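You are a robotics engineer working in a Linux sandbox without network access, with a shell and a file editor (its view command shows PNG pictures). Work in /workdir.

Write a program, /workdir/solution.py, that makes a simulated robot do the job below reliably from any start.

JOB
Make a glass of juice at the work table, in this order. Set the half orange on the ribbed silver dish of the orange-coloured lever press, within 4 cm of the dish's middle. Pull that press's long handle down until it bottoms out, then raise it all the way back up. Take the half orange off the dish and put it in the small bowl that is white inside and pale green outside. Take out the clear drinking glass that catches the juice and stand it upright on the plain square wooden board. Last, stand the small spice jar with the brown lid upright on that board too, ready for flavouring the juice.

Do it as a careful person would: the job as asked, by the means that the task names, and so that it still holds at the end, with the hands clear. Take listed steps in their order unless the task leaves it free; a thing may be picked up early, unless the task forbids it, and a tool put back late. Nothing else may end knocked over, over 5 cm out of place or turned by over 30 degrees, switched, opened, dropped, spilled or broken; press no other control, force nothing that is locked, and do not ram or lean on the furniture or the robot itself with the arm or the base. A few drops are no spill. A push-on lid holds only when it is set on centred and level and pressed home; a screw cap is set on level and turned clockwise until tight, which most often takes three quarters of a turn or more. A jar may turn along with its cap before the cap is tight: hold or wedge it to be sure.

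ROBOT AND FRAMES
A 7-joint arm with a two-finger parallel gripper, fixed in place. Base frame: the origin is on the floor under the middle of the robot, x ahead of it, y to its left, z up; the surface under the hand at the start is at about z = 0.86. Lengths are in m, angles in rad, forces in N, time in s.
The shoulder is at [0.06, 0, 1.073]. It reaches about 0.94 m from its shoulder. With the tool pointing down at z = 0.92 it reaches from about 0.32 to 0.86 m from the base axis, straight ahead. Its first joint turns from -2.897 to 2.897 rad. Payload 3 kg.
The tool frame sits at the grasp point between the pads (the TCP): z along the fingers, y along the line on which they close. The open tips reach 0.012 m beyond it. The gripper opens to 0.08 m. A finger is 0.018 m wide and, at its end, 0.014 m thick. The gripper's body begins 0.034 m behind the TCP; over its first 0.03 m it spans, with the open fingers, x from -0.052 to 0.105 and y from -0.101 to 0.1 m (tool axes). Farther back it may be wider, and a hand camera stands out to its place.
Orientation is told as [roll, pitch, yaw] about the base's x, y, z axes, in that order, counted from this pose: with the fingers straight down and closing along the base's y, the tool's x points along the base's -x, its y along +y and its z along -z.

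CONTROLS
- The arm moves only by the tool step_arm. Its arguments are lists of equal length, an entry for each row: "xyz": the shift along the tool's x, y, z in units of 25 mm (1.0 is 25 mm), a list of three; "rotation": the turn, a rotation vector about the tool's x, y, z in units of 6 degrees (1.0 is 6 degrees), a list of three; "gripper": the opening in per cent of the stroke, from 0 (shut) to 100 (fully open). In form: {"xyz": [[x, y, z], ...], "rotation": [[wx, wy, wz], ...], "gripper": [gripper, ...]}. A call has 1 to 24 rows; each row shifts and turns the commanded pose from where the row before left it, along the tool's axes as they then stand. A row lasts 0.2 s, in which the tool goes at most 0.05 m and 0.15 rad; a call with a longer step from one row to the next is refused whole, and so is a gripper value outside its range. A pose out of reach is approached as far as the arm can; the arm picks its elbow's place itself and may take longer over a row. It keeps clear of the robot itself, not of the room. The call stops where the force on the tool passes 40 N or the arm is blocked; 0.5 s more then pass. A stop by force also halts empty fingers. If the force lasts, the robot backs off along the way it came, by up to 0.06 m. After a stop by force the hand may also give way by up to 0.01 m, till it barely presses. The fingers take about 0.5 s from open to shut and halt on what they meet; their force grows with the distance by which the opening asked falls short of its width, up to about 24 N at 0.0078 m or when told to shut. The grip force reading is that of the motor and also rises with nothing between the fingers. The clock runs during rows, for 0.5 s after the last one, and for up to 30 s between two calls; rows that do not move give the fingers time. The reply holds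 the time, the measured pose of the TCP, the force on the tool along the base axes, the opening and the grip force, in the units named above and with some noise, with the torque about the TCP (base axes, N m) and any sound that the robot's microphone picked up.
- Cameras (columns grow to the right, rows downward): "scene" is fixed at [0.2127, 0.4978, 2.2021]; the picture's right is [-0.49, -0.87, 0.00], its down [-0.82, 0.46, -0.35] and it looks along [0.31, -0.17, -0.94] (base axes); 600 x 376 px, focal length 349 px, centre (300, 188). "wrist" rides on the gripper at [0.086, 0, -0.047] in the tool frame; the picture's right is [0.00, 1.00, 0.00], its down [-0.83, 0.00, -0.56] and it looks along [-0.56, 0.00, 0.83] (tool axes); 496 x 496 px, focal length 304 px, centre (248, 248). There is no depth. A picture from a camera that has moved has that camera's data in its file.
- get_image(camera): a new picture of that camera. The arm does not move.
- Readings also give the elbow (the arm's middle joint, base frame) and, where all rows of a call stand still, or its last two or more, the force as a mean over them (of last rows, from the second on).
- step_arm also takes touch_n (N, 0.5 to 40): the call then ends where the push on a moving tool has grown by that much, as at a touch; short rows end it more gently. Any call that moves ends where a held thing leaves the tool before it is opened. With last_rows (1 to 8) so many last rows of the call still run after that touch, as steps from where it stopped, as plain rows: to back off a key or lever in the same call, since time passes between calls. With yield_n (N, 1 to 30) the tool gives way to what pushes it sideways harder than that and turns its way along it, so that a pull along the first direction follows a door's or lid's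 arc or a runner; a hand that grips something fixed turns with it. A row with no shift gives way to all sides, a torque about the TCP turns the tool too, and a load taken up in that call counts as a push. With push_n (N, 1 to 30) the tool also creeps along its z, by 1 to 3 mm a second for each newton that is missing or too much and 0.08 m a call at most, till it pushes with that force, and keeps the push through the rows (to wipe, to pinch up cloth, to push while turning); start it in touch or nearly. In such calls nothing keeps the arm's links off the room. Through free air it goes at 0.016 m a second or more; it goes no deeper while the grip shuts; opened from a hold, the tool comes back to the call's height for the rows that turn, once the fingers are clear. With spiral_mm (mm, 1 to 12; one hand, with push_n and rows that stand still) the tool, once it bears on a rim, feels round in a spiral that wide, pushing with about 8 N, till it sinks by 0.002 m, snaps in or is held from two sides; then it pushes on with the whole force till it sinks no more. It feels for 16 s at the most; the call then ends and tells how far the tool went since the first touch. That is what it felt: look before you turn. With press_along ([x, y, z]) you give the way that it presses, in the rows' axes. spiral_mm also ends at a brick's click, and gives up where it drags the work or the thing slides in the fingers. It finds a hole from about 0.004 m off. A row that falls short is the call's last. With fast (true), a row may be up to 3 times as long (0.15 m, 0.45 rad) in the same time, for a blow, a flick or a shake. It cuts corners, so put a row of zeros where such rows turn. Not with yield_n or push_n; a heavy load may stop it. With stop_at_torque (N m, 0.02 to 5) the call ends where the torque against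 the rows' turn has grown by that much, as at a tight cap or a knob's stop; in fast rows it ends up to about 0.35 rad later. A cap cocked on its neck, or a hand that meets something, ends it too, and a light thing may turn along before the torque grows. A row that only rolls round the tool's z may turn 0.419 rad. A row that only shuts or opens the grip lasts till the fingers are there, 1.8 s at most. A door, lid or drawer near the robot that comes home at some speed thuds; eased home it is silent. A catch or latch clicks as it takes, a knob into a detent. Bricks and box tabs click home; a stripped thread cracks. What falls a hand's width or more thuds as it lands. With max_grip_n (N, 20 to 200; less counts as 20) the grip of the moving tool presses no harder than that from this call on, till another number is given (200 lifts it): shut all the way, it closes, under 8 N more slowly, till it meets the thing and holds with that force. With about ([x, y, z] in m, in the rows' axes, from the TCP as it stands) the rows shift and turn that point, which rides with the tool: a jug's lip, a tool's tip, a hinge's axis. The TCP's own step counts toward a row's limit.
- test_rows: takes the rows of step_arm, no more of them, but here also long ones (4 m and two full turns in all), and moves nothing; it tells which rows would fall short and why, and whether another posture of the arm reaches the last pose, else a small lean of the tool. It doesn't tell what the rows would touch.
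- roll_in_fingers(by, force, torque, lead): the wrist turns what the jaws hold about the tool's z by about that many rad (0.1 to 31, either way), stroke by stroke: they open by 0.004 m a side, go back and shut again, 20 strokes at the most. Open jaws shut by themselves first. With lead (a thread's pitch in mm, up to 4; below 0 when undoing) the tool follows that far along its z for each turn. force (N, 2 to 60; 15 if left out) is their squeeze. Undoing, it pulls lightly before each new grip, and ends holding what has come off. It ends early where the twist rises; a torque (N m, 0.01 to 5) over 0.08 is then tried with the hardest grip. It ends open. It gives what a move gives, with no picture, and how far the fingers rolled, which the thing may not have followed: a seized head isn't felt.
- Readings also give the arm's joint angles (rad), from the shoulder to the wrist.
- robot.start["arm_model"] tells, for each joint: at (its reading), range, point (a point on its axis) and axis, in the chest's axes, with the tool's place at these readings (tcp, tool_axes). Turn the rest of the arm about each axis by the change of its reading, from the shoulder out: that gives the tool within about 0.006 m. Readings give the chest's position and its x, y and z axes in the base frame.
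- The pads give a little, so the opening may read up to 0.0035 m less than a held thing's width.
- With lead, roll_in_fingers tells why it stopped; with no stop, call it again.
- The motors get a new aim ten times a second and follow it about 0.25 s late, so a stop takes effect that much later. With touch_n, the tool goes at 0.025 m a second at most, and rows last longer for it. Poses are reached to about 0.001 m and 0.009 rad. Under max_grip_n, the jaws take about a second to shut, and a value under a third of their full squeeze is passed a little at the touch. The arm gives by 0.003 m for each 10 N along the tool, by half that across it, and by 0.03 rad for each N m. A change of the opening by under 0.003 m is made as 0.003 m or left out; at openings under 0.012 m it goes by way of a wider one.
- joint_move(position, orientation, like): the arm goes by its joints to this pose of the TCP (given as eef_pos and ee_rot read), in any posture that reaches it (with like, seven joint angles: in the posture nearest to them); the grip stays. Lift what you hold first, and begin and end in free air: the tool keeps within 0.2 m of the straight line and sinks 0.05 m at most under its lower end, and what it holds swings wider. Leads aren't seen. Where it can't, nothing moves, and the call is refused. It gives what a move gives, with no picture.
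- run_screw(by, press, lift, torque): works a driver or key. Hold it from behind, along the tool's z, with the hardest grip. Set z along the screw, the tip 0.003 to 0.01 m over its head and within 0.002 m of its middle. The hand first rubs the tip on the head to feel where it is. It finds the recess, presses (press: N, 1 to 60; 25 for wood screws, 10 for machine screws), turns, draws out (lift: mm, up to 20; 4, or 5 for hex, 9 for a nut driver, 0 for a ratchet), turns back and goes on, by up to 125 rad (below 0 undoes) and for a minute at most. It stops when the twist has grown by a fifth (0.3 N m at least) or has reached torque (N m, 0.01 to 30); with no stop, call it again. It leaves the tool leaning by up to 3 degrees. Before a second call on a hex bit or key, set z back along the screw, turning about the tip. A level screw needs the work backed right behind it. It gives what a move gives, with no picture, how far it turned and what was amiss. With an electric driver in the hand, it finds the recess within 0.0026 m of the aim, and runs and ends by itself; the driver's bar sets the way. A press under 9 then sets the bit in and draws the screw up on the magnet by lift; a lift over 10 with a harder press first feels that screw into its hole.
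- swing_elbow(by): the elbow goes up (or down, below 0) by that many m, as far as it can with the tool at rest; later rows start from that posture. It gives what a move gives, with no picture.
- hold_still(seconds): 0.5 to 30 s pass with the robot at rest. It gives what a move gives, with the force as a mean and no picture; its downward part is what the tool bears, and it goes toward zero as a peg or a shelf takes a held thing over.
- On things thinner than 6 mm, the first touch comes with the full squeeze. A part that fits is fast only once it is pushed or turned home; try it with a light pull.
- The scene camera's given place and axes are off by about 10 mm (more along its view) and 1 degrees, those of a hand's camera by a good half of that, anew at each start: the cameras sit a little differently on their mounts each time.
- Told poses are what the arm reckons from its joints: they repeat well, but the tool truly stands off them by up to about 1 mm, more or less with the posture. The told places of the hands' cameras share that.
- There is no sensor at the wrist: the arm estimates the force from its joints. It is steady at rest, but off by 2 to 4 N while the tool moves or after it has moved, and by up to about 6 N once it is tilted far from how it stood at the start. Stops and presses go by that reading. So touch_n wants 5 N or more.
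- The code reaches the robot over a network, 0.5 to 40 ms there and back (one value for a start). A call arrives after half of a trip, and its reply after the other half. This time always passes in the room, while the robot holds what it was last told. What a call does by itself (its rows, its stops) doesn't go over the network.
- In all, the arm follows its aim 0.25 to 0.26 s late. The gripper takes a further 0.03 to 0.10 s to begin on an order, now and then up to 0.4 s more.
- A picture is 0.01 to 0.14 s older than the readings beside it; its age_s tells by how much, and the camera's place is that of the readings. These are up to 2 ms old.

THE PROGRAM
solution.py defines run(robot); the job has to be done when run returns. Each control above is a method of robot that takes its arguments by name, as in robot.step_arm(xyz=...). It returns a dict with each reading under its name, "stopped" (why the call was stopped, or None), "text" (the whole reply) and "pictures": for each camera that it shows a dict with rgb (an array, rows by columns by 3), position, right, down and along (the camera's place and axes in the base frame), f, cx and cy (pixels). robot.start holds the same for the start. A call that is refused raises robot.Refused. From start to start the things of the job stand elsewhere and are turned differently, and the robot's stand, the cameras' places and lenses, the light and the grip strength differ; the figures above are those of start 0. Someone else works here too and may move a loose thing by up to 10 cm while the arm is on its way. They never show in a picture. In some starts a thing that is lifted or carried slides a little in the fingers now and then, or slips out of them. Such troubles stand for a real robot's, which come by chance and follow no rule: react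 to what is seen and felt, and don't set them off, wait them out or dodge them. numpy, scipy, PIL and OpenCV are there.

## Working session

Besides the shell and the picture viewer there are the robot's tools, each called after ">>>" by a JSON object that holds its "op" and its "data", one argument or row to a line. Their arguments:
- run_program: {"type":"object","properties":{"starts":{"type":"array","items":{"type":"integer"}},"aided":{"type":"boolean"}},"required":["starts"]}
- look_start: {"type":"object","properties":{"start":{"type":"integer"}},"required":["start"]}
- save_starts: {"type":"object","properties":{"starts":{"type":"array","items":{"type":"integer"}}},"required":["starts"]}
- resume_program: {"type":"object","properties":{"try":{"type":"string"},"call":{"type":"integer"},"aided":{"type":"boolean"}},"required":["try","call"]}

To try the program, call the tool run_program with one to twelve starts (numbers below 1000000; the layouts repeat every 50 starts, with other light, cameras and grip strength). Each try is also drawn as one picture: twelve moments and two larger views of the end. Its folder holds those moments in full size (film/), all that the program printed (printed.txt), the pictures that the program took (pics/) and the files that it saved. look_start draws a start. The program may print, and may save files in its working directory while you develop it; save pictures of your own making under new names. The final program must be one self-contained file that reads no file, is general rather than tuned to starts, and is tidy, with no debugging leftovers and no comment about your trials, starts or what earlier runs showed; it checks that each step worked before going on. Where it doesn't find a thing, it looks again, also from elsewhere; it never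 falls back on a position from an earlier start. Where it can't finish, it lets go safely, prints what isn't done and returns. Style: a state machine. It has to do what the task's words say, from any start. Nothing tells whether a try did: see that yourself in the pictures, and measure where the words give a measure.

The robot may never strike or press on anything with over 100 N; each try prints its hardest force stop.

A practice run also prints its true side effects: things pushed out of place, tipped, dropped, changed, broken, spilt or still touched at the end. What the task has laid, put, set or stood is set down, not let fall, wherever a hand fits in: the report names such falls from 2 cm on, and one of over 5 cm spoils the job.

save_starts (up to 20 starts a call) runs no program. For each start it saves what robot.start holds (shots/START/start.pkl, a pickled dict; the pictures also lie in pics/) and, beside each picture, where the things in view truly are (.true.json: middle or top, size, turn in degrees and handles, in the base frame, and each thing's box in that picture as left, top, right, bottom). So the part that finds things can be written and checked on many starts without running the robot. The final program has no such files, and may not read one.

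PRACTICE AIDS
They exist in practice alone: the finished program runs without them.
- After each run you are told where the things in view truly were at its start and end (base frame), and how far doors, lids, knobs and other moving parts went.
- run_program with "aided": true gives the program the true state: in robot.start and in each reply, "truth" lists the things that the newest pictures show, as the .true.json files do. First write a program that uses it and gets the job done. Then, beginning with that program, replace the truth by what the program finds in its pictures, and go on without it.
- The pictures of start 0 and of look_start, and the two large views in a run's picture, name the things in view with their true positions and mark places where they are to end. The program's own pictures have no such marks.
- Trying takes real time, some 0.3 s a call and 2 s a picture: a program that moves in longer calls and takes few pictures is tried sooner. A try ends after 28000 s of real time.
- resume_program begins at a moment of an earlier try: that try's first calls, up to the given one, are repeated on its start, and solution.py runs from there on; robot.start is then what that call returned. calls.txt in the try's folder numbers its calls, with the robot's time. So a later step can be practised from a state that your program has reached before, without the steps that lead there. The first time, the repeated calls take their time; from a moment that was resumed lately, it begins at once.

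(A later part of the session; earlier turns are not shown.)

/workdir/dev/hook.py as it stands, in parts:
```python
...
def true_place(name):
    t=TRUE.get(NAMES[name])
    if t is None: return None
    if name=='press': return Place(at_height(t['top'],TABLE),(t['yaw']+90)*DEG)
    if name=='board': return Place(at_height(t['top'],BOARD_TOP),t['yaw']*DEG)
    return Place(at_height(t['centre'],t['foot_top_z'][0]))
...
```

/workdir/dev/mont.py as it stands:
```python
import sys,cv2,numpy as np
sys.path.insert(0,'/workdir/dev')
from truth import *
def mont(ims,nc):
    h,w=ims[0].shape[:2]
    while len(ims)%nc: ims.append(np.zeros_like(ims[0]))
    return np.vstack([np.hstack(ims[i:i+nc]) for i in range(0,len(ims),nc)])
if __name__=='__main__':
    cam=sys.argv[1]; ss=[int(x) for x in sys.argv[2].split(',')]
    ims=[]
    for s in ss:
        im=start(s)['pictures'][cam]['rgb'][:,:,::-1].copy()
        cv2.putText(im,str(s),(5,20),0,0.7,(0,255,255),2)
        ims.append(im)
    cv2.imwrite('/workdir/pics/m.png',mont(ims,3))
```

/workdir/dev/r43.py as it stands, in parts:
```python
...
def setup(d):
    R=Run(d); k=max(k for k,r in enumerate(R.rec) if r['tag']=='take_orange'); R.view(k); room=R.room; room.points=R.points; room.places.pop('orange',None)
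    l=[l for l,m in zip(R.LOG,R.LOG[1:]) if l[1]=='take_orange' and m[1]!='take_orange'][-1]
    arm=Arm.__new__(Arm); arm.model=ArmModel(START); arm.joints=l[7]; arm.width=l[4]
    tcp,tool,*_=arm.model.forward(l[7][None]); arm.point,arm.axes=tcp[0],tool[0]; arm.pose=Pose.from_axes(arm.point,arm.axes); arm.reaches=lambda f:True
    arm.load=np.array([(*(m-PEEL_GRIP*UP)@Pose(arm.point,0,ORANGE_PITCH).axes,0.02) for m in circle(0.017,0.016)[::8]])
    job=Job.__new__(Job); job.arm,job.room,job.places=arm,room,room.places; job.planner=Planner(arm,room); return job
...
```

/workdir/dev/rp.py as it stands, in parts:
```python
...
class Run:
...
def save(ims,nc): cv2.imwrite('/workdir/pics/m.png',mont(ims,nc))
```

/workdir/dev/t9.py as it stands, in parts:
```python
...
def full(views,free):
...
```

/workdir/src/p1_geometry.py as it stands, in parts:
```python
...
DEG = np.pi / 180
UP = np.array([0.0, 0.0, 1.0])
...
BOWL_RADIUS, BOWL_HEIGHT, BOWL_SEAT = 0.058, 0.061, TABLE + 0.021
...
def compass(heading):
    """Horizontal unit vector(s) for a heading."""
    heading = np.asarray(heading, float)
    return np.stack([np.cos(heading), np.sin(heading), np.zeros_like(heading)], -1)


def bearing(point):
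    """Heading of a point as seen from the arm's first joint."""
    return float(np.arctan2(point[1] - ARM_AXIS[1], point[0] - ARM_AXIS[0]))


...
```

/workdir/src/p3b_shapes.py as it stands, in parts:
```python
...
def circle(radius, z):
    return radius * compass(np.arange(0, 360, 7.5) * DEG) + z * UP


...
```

```bash
cd /workdir && cat src/p7_job*
```

```text
# ---------------------------------------------------------------------------------------------
# The job
# ---------------------------------------------------------------------------------------------
ORANGE_PITCH = 70 * DEG     # leaning back, the hand fits between the dish and the raised lever
ORANGE_GRIP = 0.0155        # height of the grip above the cut face
PEEL_GRIP = 0.017           # higher on the pressed half, so that it hangs deep into the bowl
GLASS_PITCH = 170 * DEG     # nearly level, with the camera on top
GLASS_GRIP = 0.081
GLASS_AHEAD = 0.004         # of the grip, so that the rim is clear of the palm
JAR_SLIDE = 0.04            # that the jar may sink in the fingers before its lid holds it
SQUEEZE_FORCE = 27.0
SPOT_OFFSET = 0.047         # from the board's middle to where a thing is stood


def handle_frame(press, angle):
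    """The tool pose whose fingers straddle the press's handle from the right-hand side, with the
    lever pulled forward by the given angle."""
    back, left = compass(press.heading), compass(press.heading + np.pi / 2)
    swing = Rotation.from_rotvec(-angle * left).as_matrix()
    along_handle = swing @ (0.276 * back + 0.961 * UP)
    slant = max(0.0, 25 * DEG - 0.4 * angle)
    fingers = np.cos(slant) * left + np.sin(slant) * np.cross(left, along_handle)
    point = press.holds(HINGE) + swing @ (0.110 * back + 0.242 * UP)
    axes = unit([along_handle, np.cross(fingers, along_handle), fingers]).T
    return Frame(point + 0.002 * fingers, axes)


def inspection_pose(press):
    """From here the hand camera sees the plinth, the dish and the raised lever's cup."""
    return Pose(press.local(-0.15, 0, DISH_TOP + 0.14), press.heading, 76 * DEG)


def glass_pose(foot, heading, height):
    """The hand's pose at a glass that it comes to along a heading."""
    return Pose(foot + height * UP - GLASS_AHEAD * compass(heading), heading + np.pi, GLASS_PITCH)


def jar_grip(pitch):
    """Height of the grip that takes the jar's body and leaves the lid clear of the palm."""
    lean = abs(pitch - np.pi / 2)
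    return JAR_HEIGHT - (0.032 - LID_RADIUS * np.sin(lean)) / np.cos(lean)


class Job(Worker):
    """A state machine. Each state does one step and checks it; what is then known of the things
    decides the next state."""
    TRIES = 8

    def __init__(self, robot):
        super().__init__(robot)
        self.pressed = False
        self.checked = False

    def run(self):
        state, visits = self.survey, Counter()
        while state is not None:
            visits[state] += 1
            if visits[state] > self.TRIES:
                self.give_up()
                return
            try:
                state()
                state = self.next_state()
            except (Trouble, self.arm.robot.Refused) as trouble:
                print(f"{state.__name__}: {trouble}")
                state = self.recover

    def next_state(self):
        if self.eyes.table_tone is None:
            return self.survey
        if self.missing:
            return self.search
        if self.held == "orange":
            return self.fill_bowl if self.pressed else self.load_press
        if self.held:
            return self.stand_glass if self.held == "glass" else self.stand_jar
        if not self.pressed:
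            return self.squeeze if self.orange_on_dish(0.012) else self.take_orange
        if not self.orange_in_bowl():
            return self.take_orange
        if not self.stands_on_board("glass"):
            return self.take_glass
        if not self.stands_on_board("jar"):
            return self.take_jar
        return None if self.checked else self.final_check

    def knows(self, *names):
        return all(name in self.places and name not in self.missing for name in names)

    def orange_near(self, name, distance):
        return (self.knows("orange", name)
                and gap(self.places["orange"].point, self.places[name].point) < distance)

    def orange_on_dish(self, distance=DISH_RADIUS):
        """Whether it lies there on its cut face, within a distance of the middle."""
        orange = self.places.get("orange")
        return self.orange_near("press", distance) and orange.point[2] > DISH_TOP - 0.01 and not orange.fallen

    def orange_in_bowl(self):
        return self.orange_near("bowl", 0.035)

    def stands_on_board(self, name):
        return (self.knows(name, "board") and not self.places[name].fallen
                and self.places["board"].covers(BOARD_EDGE, self.places[name].point, margin=0.018))

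    # ----- finding things --------------------------------------------------------------------
    def survey(self):
        """Looks over the whole table, calibrates the camera and finds the things of the job."""
        triples = self.sweep([56, 27, -2, -32, -64], 0.46)
        self.eyes.calibrate(triples)
        for views in triples:
            self.room.add_view(views[1])
        for name in ("press", "board", "bowl", "orange", "jar"):
            if not self.find(name, sum(triples, [])):
                self.missing.append(name)

    def find(self, name, views, near=None):
        place = self.eyes.find(name, views, near)
        if place:
            self.room.note(name, place)
        return place

    def search(self):
        """Looks for a missing thing round its last place from several sides, then everywhere."""
        name, headings = self.missing[0], []
        while name in self.places and len(headings) < 3:
            near = self.places[name]
            if self.find(name, self.look_at(near.point, headings), near):
                self.missing.remove(name)
                return
            headings.append(self.arm.pose.heading)
        for bearings, radius in (([70, 42, 13, -17, -48, -80], 0.40), ([60, 30, 0, -30, -60], 0.52)):
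            if not self.held:
                triples = self.sweep(bearings, radius)
                for views in triples:
                    self.eyes.measure_depth(views)
                if self.find(name, sum(triples, [])):
                    self.missing.remove(name)
                    return
        raise Trouble(f"the {name} is nowhere to be seen")

    def inspect_press(self):
        """Looks at the press from the front and renews its place."""
        pose = inspection_pose(self.places["press"])
        if np.linalg.norm(pose.point - self.arm.point) > 0.03:
            self.go_to(pose)
        self.arm.raise_elbow()
        view = self.eyes.look()
        self.see("press", view)
        return view

    # ----- the half orange and the press -----------------------------------------------------
    def take_orange(self):
        """Takes the half orange from the dish, or from wherever else it lies."""
        height = PEEL_GRIP if self.pressed else ORANGE_GRIP
        if self.orange_on_dish():
            self.see("orange", self.inspect_press())
            orange, press = self.places["orange"], self.places["press"]
            pose = Pose(orange.point + height * UP, press.heading, ORANGE_PITCH)
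            above = pose.shifted(0.028 * UP)
            self.move([above.shifted(0.02 * UP - 0.11 * compass(pose.heading))])
        else:
            above, pose = self.arrive("orange", self.orange_approaches(height), ("orange",))
        fallen = self.places["orange"].fallen
        self.close_in(above, stride=0.02)
        self.watch("orange")
        self.close_in(pose, to_touch=True, stride=0.004, touch_n=7)
        self.grasp("orange", 20, (0.058, 0.078))
        if fallen:
            self.level_pitch, self.grip_height = pose.pitch - np.pi, ORANGE_RADIUS - self.grip_height
        self.back_out()

    def orange_approaches(self, height):
        """From above where there is room, else from the side. A half that lies cut face up and
        has yet to be pressed is taken at a low angle, so that the wrist can turn it over."""
        orange, options = self.places["orange"], []
        pitches = {70: 0, 100: 1.5, 125: 2}
        if orange.fallen:
            height, pitches = ORANGE_RADIUS - 0.002, {150: 2, **(pitches if self.pressed else {})}
        for turn, (pitch, penalty) in product(TURNS, pitches.items()):
            pose = Pose(orange.point + height * UP, bearing(orange.point) + turn, pitch * DEG)
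            pose = pose.backed(0.003 if pitch == 150 else 0)
            # Should the half slip out, it goes the way that the fingers point.
            penalty += 0.1 * abs(turn) + 4 * self.room.brink(pose.backed(-0.25).point)
            options.append(([pose.shifted(0.08 * UP), pose.shifted(0.04 * UP), pose], penalty))
            if pitch > 120:
                options.append(([pose.backed(0.11), pose.backed(0.06), pose], penalty + 0.2))
        return options

    def load_press(self):
        """Sets the half orange on the middle of the dish. If the hand cannot hold it level there,
        it is set on its edge, from where it settles on its cut face."""
        press, pitch = self.places["press"], np.clip(self.level_pitch, 20 * DEG, ORANGE_PITCH)
        tilt = abs(pitch - self.level_pitch)
        height = self.grip_height * np.cos(tilt) + ORANGE_RADIUS * np.sin(tilt)
        pose = Pose(at_height(press.point, DISH_TOP + height), press.heading, pitch)
        above = pose.shifted(0.028 * UP)
        self.go_to(above.shifted(0.01 * UP - 0.12 * compass(press.heading)))
        self.close_in(above, stride=0.015)
        self.set_down(pose, 0.002)
        self.let_go(at_height(press.point, DISH_TOP))
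        self.back_out()
        self.see("orange", self.inspect_press())

    def squeeze(self):
        """Pulls the handle down as far as it goes, lets the juice run and raises the handle."""
        first = int(self.eyes.lever_angle(self.inspect_press()) / (3 * DEG))
        arm, press = self.arm, self.places["press"]
        arc = [handle_frame(press, angle) for angle in np.arange(0, 91, 3) * DEG]
        beside = arc[first].backed(0.07)
        for frame in (arm.pose.at(DISH_TOP + 0.3), beside.shifted(-0.12 * compass(press.heading)), beside):
            self.close_in(frame)
        self.close_in(arc[first], stride=0.005, touch_n=8)
        arm.set_opening(0.032)
        arm.follow(arc[first:], stride=0.016)
        reached = arm.nearest(arc)
        bottomed = reached >= len(arc) - 5 and self.bear_down()
        arm.follow(arc[reached::-1], stride=0.016)
        arm.follow([handle_frame(press, -1.0 * DEG)], stride=0.003)
        arm.set_opening(STROKE)
        self.back_out()
        if not bottomed:
            raise Trouble("the handle did not bottom out")
        if self.eyes.lever_angle(self.inspect_press()) > 5 * DEG:
            raise Trouble("the handle is not all the way up")
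        self.pressed = True

    def bear_down(self):
        """Pushes the handle on in small steps; tells whether it came to stand under the full push."""
        arm = self.arm
        sign = -np.sign(arm.axes[2, 1])
        down, idle, push = sign * arm.axes[:, 1], arm.force, 0.0
        for _ in range(30):
            step = np.clip(0.0004 * (SQUEEZE_FORCE - push), 0.001, 0.004 if push < 15 else 0.002)
            arm.step([np.array([0, sign * step / 0.025, 0, 0, 0, 0])])
            push = (idle - arm.force) @ down
            if push > SQUEEZE_FORCE - 0.5:
                arm.rest(5)
                return True
        return False

    def bowl_approaches(self):
        """Into the middle of the bowl. Where something overhangs it, the hand comes in flat and
        stays back, with the half just inside the near rim."""
        rim, options = self.places["bowl"].point + BOWL_HEIGHT * UP, []
        for turn, pitch in product(np.arange(-110, 195, 10) * DEG,
                                   np.array([35, 45, 55, 70, 85, 100, 115, 130]) * DEG):
            middle, tilt = Pose(rim, bearing(rim) + turn, pitch), ORANGE_PITCH - pitch
            poses = []
            if pitch > 40 * DEG:
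                poses.append((middle.shifted((0.013 * np.cos(pitch) ** 2 - 0.0055) * UP), 0))
            if pitch < 60 * DEG:
                back = 0.011 + PEEL_GRIP * np.sin(tilt)
                poses.append((middle.shifted(0.012 * UP - back * compass(middle.heading)), 2))
            for pose, penalty in poses:
                above = pose.shifted(0.022 * UP)
                penalty += tilt ** 2 + 0.2 * (1 - np.cos(turn))
                options.append(([above.backed(0.095), above, pose], penalty))
        return options

    def fill_bowl(self):
        """Lowers the pressed half into the bowl as far as the fingers fit, and lets go."""
        arm = self.arm
        above, pose = self.arrive("bowl", self.bowl_approaches(), ("bowl",))
        self.close_in(above, stride=0.01)
        self.watch("bowl")
        self.close_in(pose, to_touch=True, stride=0.003, touch_n=6)
        if arm.point[2] > pose.point[2] + 0.012:
            raise Trouble("the hand is held up over the bowl")
        if arm.stopped:
            self.move([arm.pose.shifted(0.002 * UP)])
        width = arm.width
        for _ in range(5):  # the bowl leaves the fingers little room to open
            arm.set_opening(width + 0.0042)
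            arm.set_opening(width - 0.0015)
            if not arm.holds_something():
                break
            arm.travel([arm.pose.shifted(0.003 * UP)])
        self.let_go(at_height(self.places["bowl"].point, BOWL_SEAT), arm.opening)
        self.back_out()
        arm.set_opening(STROKE)
        if not self.eyes.sees_orange_in_bowl(self.watch("bowl")):
            self.miss("orange")

    # ----- the glass and the jar -------------------------------------------------------------
    def take_glass(self):
        """Takes the glass by its upper part, from the side, and draws it out."""
        glass, press, options = self.places["glass"].point, self.places["press"], []
        in_press = gap(glass, press.point) < 0.04
        for turn in np.arange(-55 if in_press else -90, 1, 5) * DEG:
            heading = (press.heading if in_press else bearing(glass)) + turn
            pose = glass_pose(glass, heading, GLASS_GRIP)
            options.append(([pose.shifted(-back * compass(heading)) for back in (0.11, 0.06, 0)], 0))
        before, pose = self.arrive("glass", options, ("glass", "dish", "press") if in_press else ("glass",))
        self.close_in(before, stride=0.02)
        self.watch("glass")
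        self.close_in(pose, stride=0.005, touch_n=7)
        self.grasp("glass", 200, (0.058, 0.072))
        self.trail = [self.trail[0].shifted(0.025 * UP)] + [p.shifted(0.006 * UP) for p in self.taken_by]
        self.back_out()

    def stand_glass(self):
        """Looks at the board from where the glass does not hide it, then stands the glass there."""
        self.see("board", *self.look_at(self.places["board"].point))
        board, options = self.places["board"].point, []
        for side, turn in product(np.arange(-90, 91, 45) * DEG, np.arange(-90, 1, 10) * DEG):
            spot = board + SPOT_OFFSET * compass(bearing(board) + side)
            heading = bearing(board) + turn
            pose = glass_pose(spot, heading, self.grip_height)
            approach = [pose.shifted(0.06 * UP - 0.12 * compass(heading)), pose.shifted(0.03 * UP), pose]
            if "jar" not in self.places or gap(spot, self.places["jar"].point) > 0.075:
                options.append((approach, 0.2 * abs(side)))
        start, above, pose = self.go_to_best(options)
        ahead = -compass(pose.heading)
        self.close_in(above, stride=0.015)
        self.set_down(pose, 0.015)
        self.let_go(at_height(pose.point + GLASS_AHEAD * ahead, BOARD_TOP))
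        self.trail = [start, self.arm.pose.shifted(-0.06 * ahead)]
        self.back_out()
        self.see("glass", self.eyes.look())

    def take_jar(self):
        """Takes the jar by its body, at a lean from which it can be stood on the board."""
        jar, poses = self.places["jar"], []
        if jar.fallen:
            for turn, pitch, level in ((0, 70 * DEG, 160 * DEG), (np.pi, 135 * DEG, 45 * DEG)):
                grip = jar.holds([LID_MIDDLE - jar_grip(level), 0, JAR_RADIUS])
                poses.append((Pose(grip, jar.heading + turn, pitch), 0))
        else:
            far = gap(self.places["board"].point, ARM_AXIS) > 0.76
            pitches = {72: 0, 90: 2} if far else {72: 0.5, 90: 0}
            for turn, (pitch, penalty) in product(TURNS, pitches.items()):
                pose = Pose(jar.point + jar_grip(pitch * DEG) * UP, bearing(jar.point) + turn, pitch * DEG)
                poses.append((pose, penalty + 0.1 * abs(turn)))
        options = [([pose.shifted(0.09 * UP), pose.shifted(0.05 * UP), pose], penalty)
                   for pose, penalty in poses]
        above, pose = self.arrive("jar", options, ("jar",))
        self.close_in(above, stride=0.02)
        self.watch("jar")
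        self.close_in(pose, to_touch=True, stride=0.005, touch_n=7)
        self.grasp("jar", 200, (0.036, 0.05))
        if jar.fallen:
            self.level_pitch += np.pi / 2 * np.sign(np.pi / 2 - pose.pitch)
            self.grip_height = jar_grip(self.level_pitch)
        slide = -JAR_SLIDE * Pose(jar.point, 0.0, self.level_pitch).axes[2]
        self.arm.load = np.r_[self.arm.load, self.arm.load + [*slide, 0]]
        self.back_out()

    def stand_jar(self):
        options = []
        for side, turn in product(np.arange(0, 360, 30) * DEG, TURNS):
            spot = self.places["board"].point + SPOT_OFFSET * compass(side)
            pose = Pose(spot + self.grip_height * UP, bearing(spot) + turn, self.level_pitch)
            if gap(spot, self.places["glass"].point) > 0.075:
                options.append(([pose.shifted(0.09 * UP), pose], 0.1 * abs(turn)))
        _, pose = self.go_to_best(options)
        self.set_down(pose, 0.015)
        self.let_go(at_height(pose.point, BOARD_TOP), 0.062)
        self.back_out()
        self.arm.set_opening(STROKE)
        self.see("jar", self.eyes.look())

    def final_check(self):
        """Sees from well above that glass and jar stand on the board."""
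        views = self.look_at(self.places["board"].point)
        for name in ("board", "glass", "jar"):
            self.see(name, *views)
        self.checked = self.stands_on_board("glass") and self.stands_on_board("jar")

    # ----- trouble ---------------------------------------------------------------------------
    def recover(self):
        """Brings the hand back into free air; a thing that has left it has to be looked for."""
        arm = self.arm
        if self.held and not arm.holds_something():
            self.missing.append(self.held)
            self.let_go(at_height(arm.point, self.room.ground(arm.point)))
        elif not self.held and arm.opening == 0:
            arm.set_opening(STROKE)
        self.back_out()
        if not self.held:
            arm.set_opening(STROKE)

    def give_up(self):
        """Puts a held thing back where it was taken and tells what is left undone."""
        try:
            self.recover()
            if self.held:
                *way_in, pose = self.taken_by
                self.go_to(way_in[0])
                for on_the_way in way_in[1:]:
                    self.close_in(on_the_way.shifted(0.006 * UP), stride=0.012)
                self.close_in(pose.shifted(0.006 * UP), to_touch=True, stride=0.003, touch_n=6)
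                self.close_in(pose, to_touch=True, stride=0.0012, touch_n=6)
                self.let_go(pose.point - self.grip_height * UP)
                self.back_out()
        except (Trouble, self.arm.robot.Refused) as trouble:
            print(f"give_up: {trouble}")
        steps = {"pressing the half orange": self.pressed,
                 "putting it in the bowl": self.pressed and self.orange_in_bowl(),
                 "standing the glass on the board": self.stands_on_board("glass"),
                 "standing the jar on the board": self.stands_on_board("jar"),
                 "the final check": self.checked}
        print("Not done: " + ", ".join(step for step, done in steps.items() if not done))


def run(robot):
    Job(robot).run()
```

```bash
cd /workdir && cat src/p1_geometry.py src/p2_arm.py
```

```text
"""Makes a glass of juice with the lever press and sets glass and spice jar on the board."""
from collections import Counter
from copy import copy
from dataclasses import dataclass, replace
from itertools import product

import cv2
import numpy as np
from scipy.ndimage import distance_transform_edt, map_coordinates
from scipy.optimize import least_squares
from scipy.spatial import KDTree
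from scipy.spatial.transform import Rotation

# ---------------------------------------------------------------------------------------------
# Sizes (m) and frames
# ---------------------------------------------------------------------------------------------
DEG = np.pi / 180
UP = np.array([0.0, 0.0, 1.0])
TABLE = 0.86
ARM_AXIS = np.array([0.06, 0.0, 0.0])
FINGERS_DOWN = np.diag([-1.0, 1.0, -1.0])
STROKE = 0.08
CAMERA_IN_TOOL = np.array([0.086, 0.0, -0.047])
FINGER_MARKS = np.array([[0.009, -0.05, 0.01], [0.009, 0.05, 0.01]])  # on the open tips

ORANGE_RADIUS = 0.037
BOWL_RADIUS, BOWL_HEIGHT, BOWL_SEAT = 0.058, 0.061, TABLE + 0.021
JAR_RADIUS, JAR_HEIGHT = 0.022, 0.087
LID_RADIUS, LID_MIDDLE = 0.019, 0.081
GLASS_RADIUS, GLASS_HEIGHT = 0.034, 0.095
BOARD_HALF, BOARD_TOP = 0.0975, TABLE + 0.012
DISH_RADIUS, DISH_TOP = 0.055, TABLE + 0.169
PLINTH_TOP = TABLE + 0.016
HINGE = np.array([0.08, 0.0, 0.219])  # of the lever, from the press's foot under the dish


def unit(v):
    v = np.asarray(v, float)
    return v / np.linalg.norm(v, axis=-1, keepdims=True)


def at_height(point, z):
    return np.array([point[0], point[1], z])


def gap(a, b):
    """Horizontal distance between two points."""
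    return float(np.hypot(a[0] - b[0], a[1] - b[1]))


def compass(heading):
    """Horizontal unit vector(s) for a heading."""
    heading = np.asarray(heading, float)
    return np.stack([np.cos(heading), np.sin(heading), np.zeros_like(heading)], -1)


def bearing(point):
    """Heading of a point as seen from the arm's first joint."""
    return float(np.arctan2(point[1] - ARM_AXIS[1], point[0] - ARM_AXIS[0]))


def wrapped(angle, middle=0.0):
    return (angle - middle + np.pi) % (2 * np.pi) - np.pi + middle


@dataclass
class Pose:
    """A tool pose. With no roll the fingers close horizontally; at a pitch of 90 degrees they
    point straight down, and the hand camera trails behind the heading."""
    point: np.ndarray
    heading: float
    pitch: float
    roll: float = 0.0

    @staticmethod
    def stacked_axes(poses):
        angles = [(p.heading, p.pitch - np.pi / 2, -p.roll) for p in poses]
        return Rotation.from_euler("ZYX", angles).as_matrix() @ FINGERS_DOWN

    @property
    def axes(self):
        return self.stacked_axes([self])[0]

    @classmethod
    def from_axes(cls, point, axes):
        heading, pitch, roll = Rotation.from_matrix(axes @ FINGERS_DOWN).as_euler("ZYX")
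        return cls(np.array(point, float), heading, pitch + np.pi / 2, -roll)

    @classmethod
    def for_camera(cls, place, heading, pitch):
        """The pose that brings the hand camera to the given place."""
        pose = cls(np.array(place, float), heading, pitch)
        return pose.shifted(-pose.axes @ CAMERA_IN_TOOL)

    def shifted(self, by):
        return Pose(self.point + by, self.heading, self.pitch, self.roll)

    def at(self, z):
        return self.shifted((z - self.point[2]) * UP)

    def backed(self, distance):
        """Drawn back along the fingers."""
        return self.shifted(-distance * self.axes[:, 2])


@dataclass
class Frame:
    """A tool pose given by its axes."""
    point: np.ndarray
    axes: np.ndarray

    def shifted(self, by):
        return Frame(self.point + by, self.axes)

    def backed(self, distance):
        return self.shifted(-distance * self.axes[:, 2])


def unwound(pose):
    """The pose's heading, counted within the range through which the wrist can turn."""
    return wrapped(pose.heading, bearing(pose.point) + 45 * DEG)


def between(a, b, count):
    """Poses along the straight way from a to b, without a."""
    first, last = (np.r_[p.point, unwound(p), p.pitch, p.roll] for p in (a, b))
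    return [Pose(v[:3], *v[3:]) for v in np.linspace(first, last, count + 1)[1:]]


def route(poses, count=6):
    """Poses along the straight ways through the given poses, without the first."""
    return [p for a, b in zip(poses, poses[1:]) for p in between(a, b, count)]


@dataclass
class Place:
    """Where a thing stands: the middle of its foot, and how it is turned. A fallen half orange
    lies cut face up; a fallen jar has its lid over the point and its foot toward the heading."""
    point: np.ndarray
    heading: float = 0.0
    fallen: bool = False

    def kind(self, name):
        return f"fallen {name}" if self.fallen else name

    def local(self, ahead, left, z):
        """A point given by its offset from the thing, in the thing's own directions."""
        offset = ahead * compass(self.heading) + left * compass(self.heading + np.pi / 2)
        return at_height(self.point + offset, z)

    def holds(self, points):
        """Where the points of a thing that stands here are."""
        return self.point + Rotation.from_rotvec(self.heading * UP).apply(points)

    def covers(self, corners, points, margin=0.0):
        """Whether points lie over a rectangle of a thing that stands here."""
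        offsets = Rotation.from_rotvec(-self.heading * UP).apply(points - self.point)[..., :2]
        return np.all((corners[0, :2] + margin < offsets) & (offsets < corners[-1, :2] - margin), -1)


# ---------------------------------------------------------------------------------------------
# The arm: its shape, its reach and its motions
# ---------------------------------------------------------------------------------------------
NO_LOAD = np.zeros((0, 4))


class Trouble(Exception):
    """A step did not go as it should."""


class Blocked(Trouble):
    """The arm was stopped on its way."""


def hand_spheres(opening):
    """Spheres (x, y, z, radius) in the tool frame that cover the hand and the last link."""
    spheres = []
    for side in (-1, 1):
        spheres += [(0, side * (opening / 2 + 0.006), 0.003, 0.009),
                    (0, side * (opening / 2 + 0.012), -0.022, 0.013)]
    spheres += [(0, y, -0.054, 0.021) for y in np.linspace(-0.084, 0.084, 8)]
    spheres += [(0, y, -0.080, 0.030) for y in np.linspace(-0.072, 0.072, 5)]
    spheres += [(-0.036, 0, -0.060, 0.021), (0.090, 0, -0.064, 0.020), (0.055, 0, -0.080, 0.012),
                (0, 0, -0.130, 0.047), (0, -0.065, -0.125, 0.027), (0, 0, -0.170, 0.047),
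                (0, 0, -0.210, 0.053), (0, 0, -0.240, 0.050)]
    return np.array(spheres)


class ArmModel:
    """Kinematics for many postures at once, used to compare ways before taking one."""
    # Spheres on the forearm: along it from the wrist, along the wrist's axis, radius.
    FOREARM = np.array([(0, 0, 0.056), (0, 0.075, 0.056), (-0.10, 0.08, 0.04),
                        (-0.20, 0.02, 0.06), (-0.28, 0, 0.06)])

    def __init__(self, start):
        model, chest = start["arm_model"], np.array(start["chest position"])
        self.at = np.array(model["at"])
        self.low, self.high = np.array(model["range"]).T
        self.points, self.axes = np.array(model["point"]) + chest, unit(model["axis"])
        self.tcp = np.array(model["tcp"]) + chest
        self.tool = Rotation.from_matrix(np.array(model["tool_axes"]).T).as_matrix()

    def forward(self, joints):
        """Tool point, tool axes, and a point and the axis of each joint."""
        turn = np.broadcast_to(np.eye(3), (len(joints), 3, 3))
        shift = np.zeros((len(joints), 3))
        points, axes = [], []
        for point, axis, angle in zip(self.points, self.axes, (joints - self.at).T):
            points.append(turn @ point + shift)
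            axes.append(turn @ axis)
            turn = turn @ Rotation.from_rotvec(angle[:, None] * axis).as_matrix()
            shift = points[-1] - turn @ point
        return turn @ self.tcp + shift, turn @ self.tool, np.stack(points, 1), np.stack(axes, 1)

    def approach(self, joints, point, axes, rounds=6):
        """The postures nearest to the given ones for these tool poses, and what they miss by."""
        for _ in range(rounds):
            tcp, tool, pivots, hinges = self.forward(joints)
            twist = Rotation.from_matrix(axes @ tool.transpose(0, 2, 1)).as_rotvec()
            error = np.concatenate([point - tcp, 0.3 * twist], 1)
            effect = np.concatenate([np.cross(hinges, tcp[:, None] - pivots), 0.3 * hinges], 2)
            miss = np.linalg.norm(error, axis=1)
            normal = effect.transpose(0, 2, 1) @ effect
            normal += (1e-4 + 0.02 * miss)[:, None, None] * np.eye(6)
            step = (effect @ np.linalg.solve(normal, error[..., None]))[..., 0]
            joints = np.clip(joints + step, self.low, self.high)
        return joints, miss

    def spheres(self, joints, hand):
        """Centres and radii of the hand's spheres and of those that cover the forearm."""
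        tcp, tool, pivots, hinges = self.forward(joints)
        centres = tcp[:, None] + hand[:, :3] @ tool.transpose(0, 2, 1)
        forearm = pivots[:, 4, None] + self.FOREARM[:, :2] @ hinges[:, 4:6]
        return np.concatenate([centres, forearm], 1), np.r_[hand[:, 3], self.FOREARM[:, 2]]

    def slack(self, joints):
        """How far the postures are from a joint's limit or the stretched arm (rad)."""
        to_limit = np.minimum(joints - self.low, self.high - joints).min(1)
        return np.minimum(to_limit, joints[:, 3] - 0.55)


class Arm:
    """Moves the real arm and keeps its latest readings."""

    def __init__(self, robot):
        self.robot = robot
        self.model = ArmModel(robot.start)
        self.opening = STROKE
        self.load = NO_LOAD
        self.read(robot.start)
        self.pose = Pose.from_axes(self.point, self.axes)

    def read(self, reply):
        self.point = np.array(reply["eef_pos"])
        self.axes = Rotation.from_euler("xyz", reply["ee_rot"]).as_matrix() @ FINGERS_DOWN
        self.joints = np.array(reply["joint angles"])
        self.force = np.array(reply["wrist_force"])
        self.width, self.grip_force = reply["width"], reply["finger_force"]
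        self.short = "out of reach" in reply["text"]
        self.stopped = "a pose is out of reach" if self.short else reply["stopped"]

    def rows(self, frames, stride=None):
        """Rows of (shift, turn), in the controls' units, from the present pose through frames.
        The stride, the way made in one row, is a number or a function of the frame; without it
        there is one row to a frame."""
        point, axes, rows = self.point, self.axes, []
        for frame in frames:
            length = stride(frame) if callable(stride) else stride
            shift = frame.point - point
            turn = Rotation.from_matrix(axes.T @ frame.axes).as_rotvec()
            count = 1 if length is None else int(0.95 + max(
                np.linalg.norm(shift) / length, np.linalg.norm(turn) / np.clip(5 * length, 0.02, 0.13)))
            for _ in range(count):
                rows.append(np.r_[axes.T @ shift / 0.025, turn / (6 * DEG)] / count)
                point, axes = point + shift / count, axes @ Rotation.from_rotvec(turn / count).as_matrix()
        return rows

    def arguments(self, rows):
        rows = np.array(rows)
        return dict(xyz=rows[:, :3].tolist(), rotation=rows[:, 3:].tolist(),
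                    gripper=[100 * self.opening / STROKE] * len(rows))

    def reaches(self, frames):
        """Whether the arm could go through the frames, as its own controller reckons."""
        return "fall short" not in self.robot.test_rows(**self.arguments(self.rows(frames)))["text"]

    def step(self, rows, **options):
        """Runs rows until they end or the arm is stopped."""
        for first in range(0, len(rows), 24):
            self.read(self.robot.step_arm(**self.arguments(rows[first:first + 24]), **options))
            if self.stopped:
                break

    def follow(self, frames, stride=0.04, **options):
        """Moves through the frames and comes to rest; tells why it was stopped, if it was."""
        self.step(self.rows(frames, stride) + [np.zeros(6)], **options)
        self.pose = self.nearest_pose(frames) if self.stopped else frames[-1]
        return self.stopped

    def nearest(self, frames):
        """The index of the frame that the arm is nearest to."""
        return int(np.argmin([np.linalg.norm(frame.point - self.point)
                              + 0.1 * np.linalg.norm(frame.axes - self.axes) for frame in frames]))

    def nearest_pose(self, frames):
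        """Where the arm stands after a stop on its way through the frames."""
        way = [self.pose] + frames
        if not all(isinstance(frame, Pose) for frame in way):
            return Frame(self.point, self.axes)
        way = way[:1] + route(way, 20)
        pose = way[self.nearest(way)]
        return pose.shifted(self.point - pose.point)

    def holds_something(self):
        return self.width > max(self.opening + 0.0007, 0.03) and self.grip_force > 2

    def travel(self, poses, **options):
        """Goes straight from pose to pose, turning the wrist the way that it can turn."""
        way = []
        for a, b in zip([self.pose] + poses, poses):
            if isinstance(a, Pose) and isinstance(b, Pose):
                turn = max(abs(unwound(b) - unwound(a)), abs(b.pitch - a.pitch))
                way += between(a, b, int(turn / (14 * DEG)) + 1)
            else:
                way.append(b)
        return self.follow(way, **options)

    def set_opening(self, opening, **options):
        self.opening = min(opening, STROKE)
        self.step([np.zeros(6)] * 2, **options)

    def rest(self, seconds):
        self.read(self.robot.hold_still(seconds=seconds))

    def raise_elbow(self):
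        """Swings the elbow up as far as it goes."""
        self.read(self.robot.swing_elbow(by=0.3))
        self.short, self.stopped = False, None
```

```bash
cd /workdir && cat src/p4_eyes.py dev/rp.py dev/hook.py; ls runs | tail -30
```

```text
class Eyes:
    """Takes pictures with the hand camera and finds things in them."""
    TABLE_MIDDLE, TABLE_SPAN = np.array([0.5, 0.0, TABLE]), (0.55, 0.95)

    def __init__(self, arm, room):
        self.arm, self.room = arm, room
        told = arm.robot.start["pictures"]["wrist"]["position"]
        self.offset = at_height(arm.point + arm.axes @ CAMERA_IN_TOOL - told, 0)
        self.error = np.zeros(6)
        self.table_tone = None

    def look(self):
        arm = self.arm
        picture = arm.robot.get_image(camera="wrist")["pictures"]["wrist"]
        view = View(picture, arm.point, arm.axes, arm.width, self.offset)
        view.remount(self.error)
        if len(arm.load):
            around = unit([way for way in product((-1, 0, 1), repeat=3) if any(way)])
            hull = np.concatenate([middle + 1.25 * radius * around for *middle, radius in arm.load])
            view.hide(arm.point + hull @ arm.axes.T)
        return view

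    def calibrate(self, triples):
        """Learns how the camera sits on its mount and how it renders the table's colour."""
        views = [view for triple in triples for view in triple]
        self.error = mount_error(views)
        for view in views:
            view.remount(self.error)
        tones = []
        for view in map(self.measure_depth, triples):
            on_table = view.points[np.abs(view.points[:, 2] - TABLE) < 0.006]
            columns, rows = np.int32(view.project(on_table)).clip(0, len(view.tones) - 1).T
            tones.append(view.tones[rows, columns])
        self.table_tone = np.median(np.concatenate(tones), 0)

    def measure_depth(self, triple):
        triple[1].points = levelled(stereo_points(triple[1], triple[::2]))
        return triple[1]

    def colour_fit(self, colour, points, views):
        """How well, from 0 to 1, the views show a colour at these points."""
        samples = [view.at(view.tones, view.project(points[None])) for view in views]
        tones, seen = map(np.array, zip(*samples))
        return (likeness(colour, tones - self.table_tone) * seen).sum() / max(seen.sum(), 1)

    def further_sign(self, name, views, place):
        """From 0 to 1: that spice shows in what is taken for the fallen jar."""
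        if place.kind(name) != "fallen jar":
            return 1.0
        return self.colour_fit(SPICE_COLOUR, place.holds(LYING_SPICE), views)

    def judge(self, name, views, guess, least_shown=0.2):
        """The best place for a thing near a guess, and the belief in it: 1 is enough."""
        looks = LOOKS[guess.kind(name)]
        whole = guess.holds(np.concatenate(looks.parts))
        views = [view for view in views if view.shows(whole) > least_shown]
        if not views:
            return guess, 0.0
        place, support = fit(views, looks.parts, guess, looks.swing)
        colour = self.colour_fit(looks.colour, place.holds(within(looks.rim)), views)
        colour *= self.further_sign(name, views, place)
        return place, support / looks.support * min(1.0, 0.7 + 0.6 * colour)

    def guesses(self, name, views, middle, span):
        """Places round a given one at which the views seem to show a thing."""
        looks = LOOKS[middle.kind(name)]

        def footed(point):
            return at_height(point, TABLE if name == "press" else self.room.ground(point))

        def merit(place):
            support = edge_support(views, looks.parts[1:2], place, NO_SHIFT, 0.005)[0]
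            return support + self.further_sign(name, views, place)

        points = likely_points(looks, views, footed(middle.point), span, self.table_tone)
        points = [footed(point) for point in points] + (self.room.seats() if name == "orange" else [])
        if not looks.swing:
            return [Place(point, 0.0, middle.fallen) for point in points]
        headings = np.arange(-180, 180, 3) * DEG
        return [max((Place(point, heading, middle.fallen) for heading in headings), key=merit)
                for point in points]

    def best_board(self, views, middle, span):
        """The board's place and the belief in it, whatever of the job stands on it."""
        things = [place.holds(np.concatenate(LOOKS[place.kind(name)].parts) * [1.25, 1.25, 1.05])
                  for name, place in self.room.places.items() if name in ("glass", "jar")]
        expected = middle is self.room.places.get("board")
        return likely_board([view.without(things) for view in views], middle.point, span, expected)

    def find(self, name, views, near=None):
        """Where a thing is, round its known place or anywhere on the table; None if not seen."""
        middle, span = (near, (0.25, 0.25)) if near else (Place(self.TABLE_MIDDLE), self.TABLE_SPAN)
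        if name == "board":
            place, belief = self.best_board(views, middle, span)
        else:
            guesses = [near] if near else []
            for fallen in (False, True) if f"fallen {name}" in LOOKS else (False,):
                guesses += self.guesses(name, views, replace(middle, fallen=fallen), span)
            # From straight above, a standing thing may look much like a fallen one.
            place, belief = max((self.judge(name, views, guess, 0.6) for guess in guesses),
                                key=lambda judged: judged[1] - 0.18 * judged[0].fallen)
        return place if belief >= 1 else None

    def recheck(self, name, views):
        """A thing's best place near its known one and the belief in that, which is none if the
        views show the thing clearly better in another place."""
        known, span = self.room.places[name], (0.12, 0.12)
        if name == "board":
            return self.best_board(views, known, span)
        place, belief = self.judge(name, views, known)
        for guess in self.guesses(name, views, place, span):
            rival, rival_belief = self.judge(name, views, guess)
            if gap(rival.point, place.point) > 0.025 and rival_belief > max(1.15, belief + 0.2):
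                return place, 0.0
        return place, belief

    def lever_angle(self, view):
        """How far the press's lever is pulled forward, by where its cup shows."""
        def support(angle):
            cup = HINGE + Rotation.from_euler("y", -angle).apply(CUP_RIM)
            return edge_support([view], [cup], self.room.places["press"], NO_SHIFT, 0.002)[0]
        return max(np.arange(0, 31, 2) * DEG, key=support)

    def sees_orange_in_bowl(self, view):
        opening = self.room.places["bowl"].holds(within(BOWL_RIM))
        return self.colour_fit(ORANGE_COLOUR, opening, [view]) > 0.05
# replay helpers for runs of the dev build
import sys,pickle,glob,types
sys.path.insert(0,'/workdir/dev')
for f in sorted(glob.glob('/workdir/src/p[1-7]*.py')): exec(compile(open(f).read(),f,'exec'))
from mont import mont
NAMES={'press':'citrus press dish','orange':'orange half','bowl':'muesli bowl','jar':'spice jar','board':'fruit board','glass':'juice glass'}
def true_place(r,name):
    t={t['name']:t for t in r['truth']}.get(NAMES[name])
    if t is None: return None
    if name=='press': return Place(at_height(t['top'],TABLE),(t['yaw']+90)*DEG)
    if name=='board': return Place(at_height(t['top'],BOARD_TOP),t['yaw']*DEG)
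    return Place(at_height(t['centre'],t['foot_top_z'][0]))
class Run:
    def __init__(s,d):
        s.rec=pickle.load(open(f'/workdir/runs/{d}/rec.pkl','rb'))
        s.LOG,s.NOTES,err,off,tone,s.points=pickle.load(open(f'/workdir/runs/{d}/log.pkl','rb'))
        e=s.eyes=Eyes.__new__(Eyes); e.error,e.offset,e.table_tone=err,off,tone; e.room=s.room=Room()
    def view(s,k):
        r=s.rec[k]
        s.eyes.arm=types.SimpleNamespace(point=r['p'],axes=r['R'],width=r['w'],load=r['load'],robot=types.SimpleNamespace(get_image=lambda camera:{'pictures':{'wrist':r['pic']}}))
        s.room.places.clear(); s.room.places.update({k:Place(p[0].copy(),*p[1:]) for k,p in r['places'].items()})
        return s.eyes.look()
def save(ims,nc): cv2.imwrite('/workdir/pics/m.png',mont(ims,nc))

# ---- development hooks
import pickle, traceback, sys, time as _time
NAMES={'press':'citrus press dish','orange':'orange half','bowl':'muesli bowl','jar':'spice jar','board':'fruit board','glass':'juice glass'}
REC=[]; TRUE={}; JOB=[]; LOG=[]; STATE=['']; NOTES=[]
def true_place(name):
    t=TRUE.get(NAMES[name])
    if t is None: return None
    if name=='press': return Place(at_height(t['top'],TABLE),(t['yaw']+90)*DEG)
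    if name=='board': return Place(at_height(t['top'],BOARD_TOP),t['yaw']*DEG)
    return Place(at_height(t['centre'],t['foot_top_z'][0]))
def _truth(reply):
    for t in reply.get('truth') or []:
        if t['name']=='fruit board' and 'top' not in t: continue
        TRUE[t['name']]=dict(t)
_read=Arm.read
def read(self,reply):
    _read(self,reply); _truth(reply); self.t=reply['t']; self.reply=reply
    LOG.append((self.t,STATE[0],self.point,self.force,self.width,self.grip_force,self.stopped,self.joints,{k:(v.get('centre'),v.get('tilt'),v.get('now')) for k,v in TRUE.items()}))
    if self.stopped and 'changed by' not in self.stopped and sys._getframe(1).f_code.co_name!='raise_elbow' : print('  stop',STATE[0],self.t,self.point.round(3),self.force,self.width,self.stopped[:50])
Arm.read=read
class _Robot:
    def __init__(s,r): s._r=r
    def __getattr__(s,n): return getattr(s._r,n)
    def get_image(s,**k):
        reply=s._r.get_image(**k); _truth(reply); j=JOB[0]; a=j.arm
        REC.append(dict(tag=STATE[0],pic=reply['pictures']['wrist'],p=a.point,R=a.axes,q=a.joints,w=a.width,load=a.load,truth=[dict(t) for t in TRUE.values()],t=a.t,held=j.held,places={k:(p.point.copy(),p.heading,p.fallen) for k,p in j.places.items()}))
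        return reply
def _err(name,place):
    t=true_place(name)
    return round(gap(t.point,place.point)*1000) if t and place else -1
_recheck=Eyes.recheck
def recheck(self,name,views):
    p,b=_recheck(self,name,views); who=sys._getframe(1).f_code.co_name
    NOTES.append((len(REC)-1,STATE[0],who,name,round(float(b),2),_err(name,p)))
    if who=='see' and (b<1.1 or _err(name,p)>8) or b<0.85: print('  ',*NOTES[-1])
    return p,b
Eyes.recheck=recheck
_lever=Eyes.lever_angle
def lever(self,view):
    a=_lever(self,view); NOTES.append((len(REC)-1,STATE[0],'lever','',round(a/DEG),0))
    if a>0: print('  ',*NOTES[-1])
    return a
Eyes.lever_angle=lever
_find=Eyes.find
def find(self,name,views,near=None):
    p=_find(self,name,views,near); b=(self.best_board(views,p,(0.02,0.02)) if name=='board' else self.judge(name,views,p))[1] if p else 0
    NOTES.append((len(REC)-1,STATE[0],'find',name,round(float(b),2),_err(name,p)))
    if b<1.15 or _err(name,p)>8 or STATE[0]=='search': print('  ',*NOTES[-1],'fallen' if p and p.fallen else '')
    return p
Eyes.find=find
_choose=Planner.choose; _best=Planner.best_ways; _reaches=Arm.reaches; COSTS={}; TESTS=[]
def best_ways(self,*a):
    r=_best(self,*a); COSTS.update({id(w):c for c,w in r}); return r
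Planner.best_ways=best_ways
class _Spy:
    def __init__(s,r): s._r=r
    def test_rows(s,**k):
        r=s._r.test_rows(**k); TESTS.append(r['text']); return r
def reaches(self,frames):
    r=self.robot; self.robot=_Spy(r)
    try: return _reaches(self,frames)
    finally: self.robot=r
Arm.reaches=reaches
def choose(self,approaches,*a):
    TESTS.clear(); t0=_time.process_time()
    try: r=_choose(self,approaches,*a)
    finally:
        if len(TESTS)>1 or TESTS and 'fall' in TESTS[0]: print('  tests',STATE[0],len(TESTS),TESTS[0][17:110])
    p=r[0][0]; c=COSTS[id(r[1])]; NOTES.append((len(REC)-1,STATE[0],'plan',(round((unwound(p)-bearing(p.point))/DEG),round(p.pitch/DEG)),round(_time.process_time()-t0,1),round(c,1)))
    if c>8: print('  ',*NOTES[-1])
    return r
Planner.choose=choose
def _state(n):
    f=getattr(Job,n)
    def g(self):
        STATE[0]=n; return f(self)
    g.__name__=n; setattr(Job,n,g)
for n in 'survey search recover give_up take_orange load_press squeeze fill_bowl take_glass stand_glass take_jar stand_jar final_check'.split(): _state(n)
def run(robot):
    job=Job(_Robot(robot)); JOB.append(job)
    try: job.run()
    finally: pickle.dump(REC,open('rec.pkl','wb')); pickle.dump((LOG,NOTES,job.eyes.error,job.eyes.offset,job.eyes.table_tone,job.room.points),open('log.pkl','wb'))
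038_start55
038_start57
038_start58
038_start60
038_start61
038_start62
038_start63
038_start65
038_start66
038_start68
038_start69
039_start52
039_start67
039_start70
039_start71
039_start72
039_start73
039_start75
039_start76
039_start77
039_start79
039_start80
039_start81
040_start43
040_start52
040_start67
040_start71
040_start75
040_start79
040_start80
```

```bash
cd /workdir/dev && cat > r44.py <<'EOF'
from r43 import *
ims=[]
for d in sys.argv[1:]:
    job=setup(d); b=job.places['bowl'].point; P=job.room.points
    near=P[(np.hypot(*(P-b).T[:2])<0.14)]
    R=Run(d); tb=true_place(R.rec[-1],'bowl')
    print(d,'bowl',b.round(3),'true',tb.point.round(3),'bearing',round(bearing(b)/DEG),len(near))
    for t in R.rec[-1]['truth']:
        if any(w in t['name'] for w in ('crank','knob','flaker','grinder','mill')): print('  ',{k:(np.round(v,3).tolist() if not isinstance(v,(str,dict)) else v) for k,v in t.items() if k!='box' and k!='handles'}, t.get('handles'))
    S=1400
    for ax in ((0,1),(0,2),(1,2)):
        im=np.full((400,400,3),255,np.uint8)
        o=np.array([b[0],b[1],0.99])
        def px(p): q=(p-o)[list(ax)]*S; return (int(200+q[0]),int(200-q[1]))
        for p in near[np.argsort(near[:,2])]:
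            if ax==(0,2) and abs(p[1]-b[1])>0.06: continue
            if ax==(1,2) and abs(p[0]-b[0])>0.06: continue
            c=cv2.applyColorMap(np.uint8([[np.clip((p[2]-0.88)/0.2*255,0,255)]]),cv2.COLORMAP_JET)[0,0].tolist()
            cv2.circle(im,px(p),1,c,-1)
        for a in np.arange(0,360,5)*DEG: cv2.circle(im,px(b+BOWL_RADIUS*compass(a)+BOWL_HEIGHT*UP),1,(0,0,0),-1)
        cv2.putText(im,d+str(ax),(5,15),0,0.5,(0,0,0)); ims.append(im)
save(ims,3)
EOF
python r44.py 040_start80 040_start67 040_start43
```

```text
040_start80 bowl [ 0.516 -0.646  0.86 ] true [ 0.515 -0.645  0.86 ] bearing -55 1210
   {'name': 'oat flaker crank', 'centre': [0.501, -0.657, 1.026], 'moves': 'turns', 'axis': [-0.71, -0.71, 0.0], 'pivot': [0.474, -0.686, 1.07], 'now': 0.0, 'shut_open': [0.0, 360.0]} [[0.515, -0.644, 1.01]]
   {'name': 'churn crank', 'centre': [0.683, -0.654, 1.09], 'moves': 'turns', 'axis': [0.71, -0.71, 0.0], 'pivot': [0.696, -0.668, 1.11], 'now': -0.0, 'shut_open': [0.0, 360.0]} [[0.658, -0.629, 1.055]]
040_start67 bowl [ 0.793 -0.044  0.86 ] true [ 0.794 -0.043  0.86 ] bearing -3 1424
   {'name': 'oat flaker crank', 'centre': [0.769, -0.11, 1.026], 'moves': 'turns', 'axis': [0.0, -1.0, 0.0], 'pivot': [0.77, -0.15, 1.07], 'now': 0.1, 'shut_open': [0.0, 360.0]} [[0.77, -0.091, 1.01]]
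   {'name': 'churn crank', 'centre': [0.895, 0.02, 1.09], 'moves': 'turns', 'axis': [1.0, 0.0, 0.0], 'pivot': [0.914, 0.02, 1.11], 'now': 0.3, 'shut_open': [0.0, 360.0]} [[0.86, 0.021, 1.055]]
040_start43 bowl [0.756 0.008 0.86 ] true [0.756 0.008 0.86 ] bearing 1 862
   {'name': 'oat flaker crank', 'centre': [0.769, -0.06, 1.026], 'moves': 'turns', 'axis': [0.0, -1.0, 0.0], 'pivot': [0.77, -0.1, 1.07], 'now': 0.0, 'shut_open': [0.0, 360.0]} [[0.77, -0.041, 1.01]]
   {'name': 'churn crank', 'centre': [0.895, 0.07, 1.09], 'moves': 'turns', 'axis': [1.0, 0.0, 0.0], 'pivot': [0.914, 0.07, 1.11], 'now': -0.0, 'shut_open': [0.0, 360.0]} [[0.86, 0.07, 1.055]]
```

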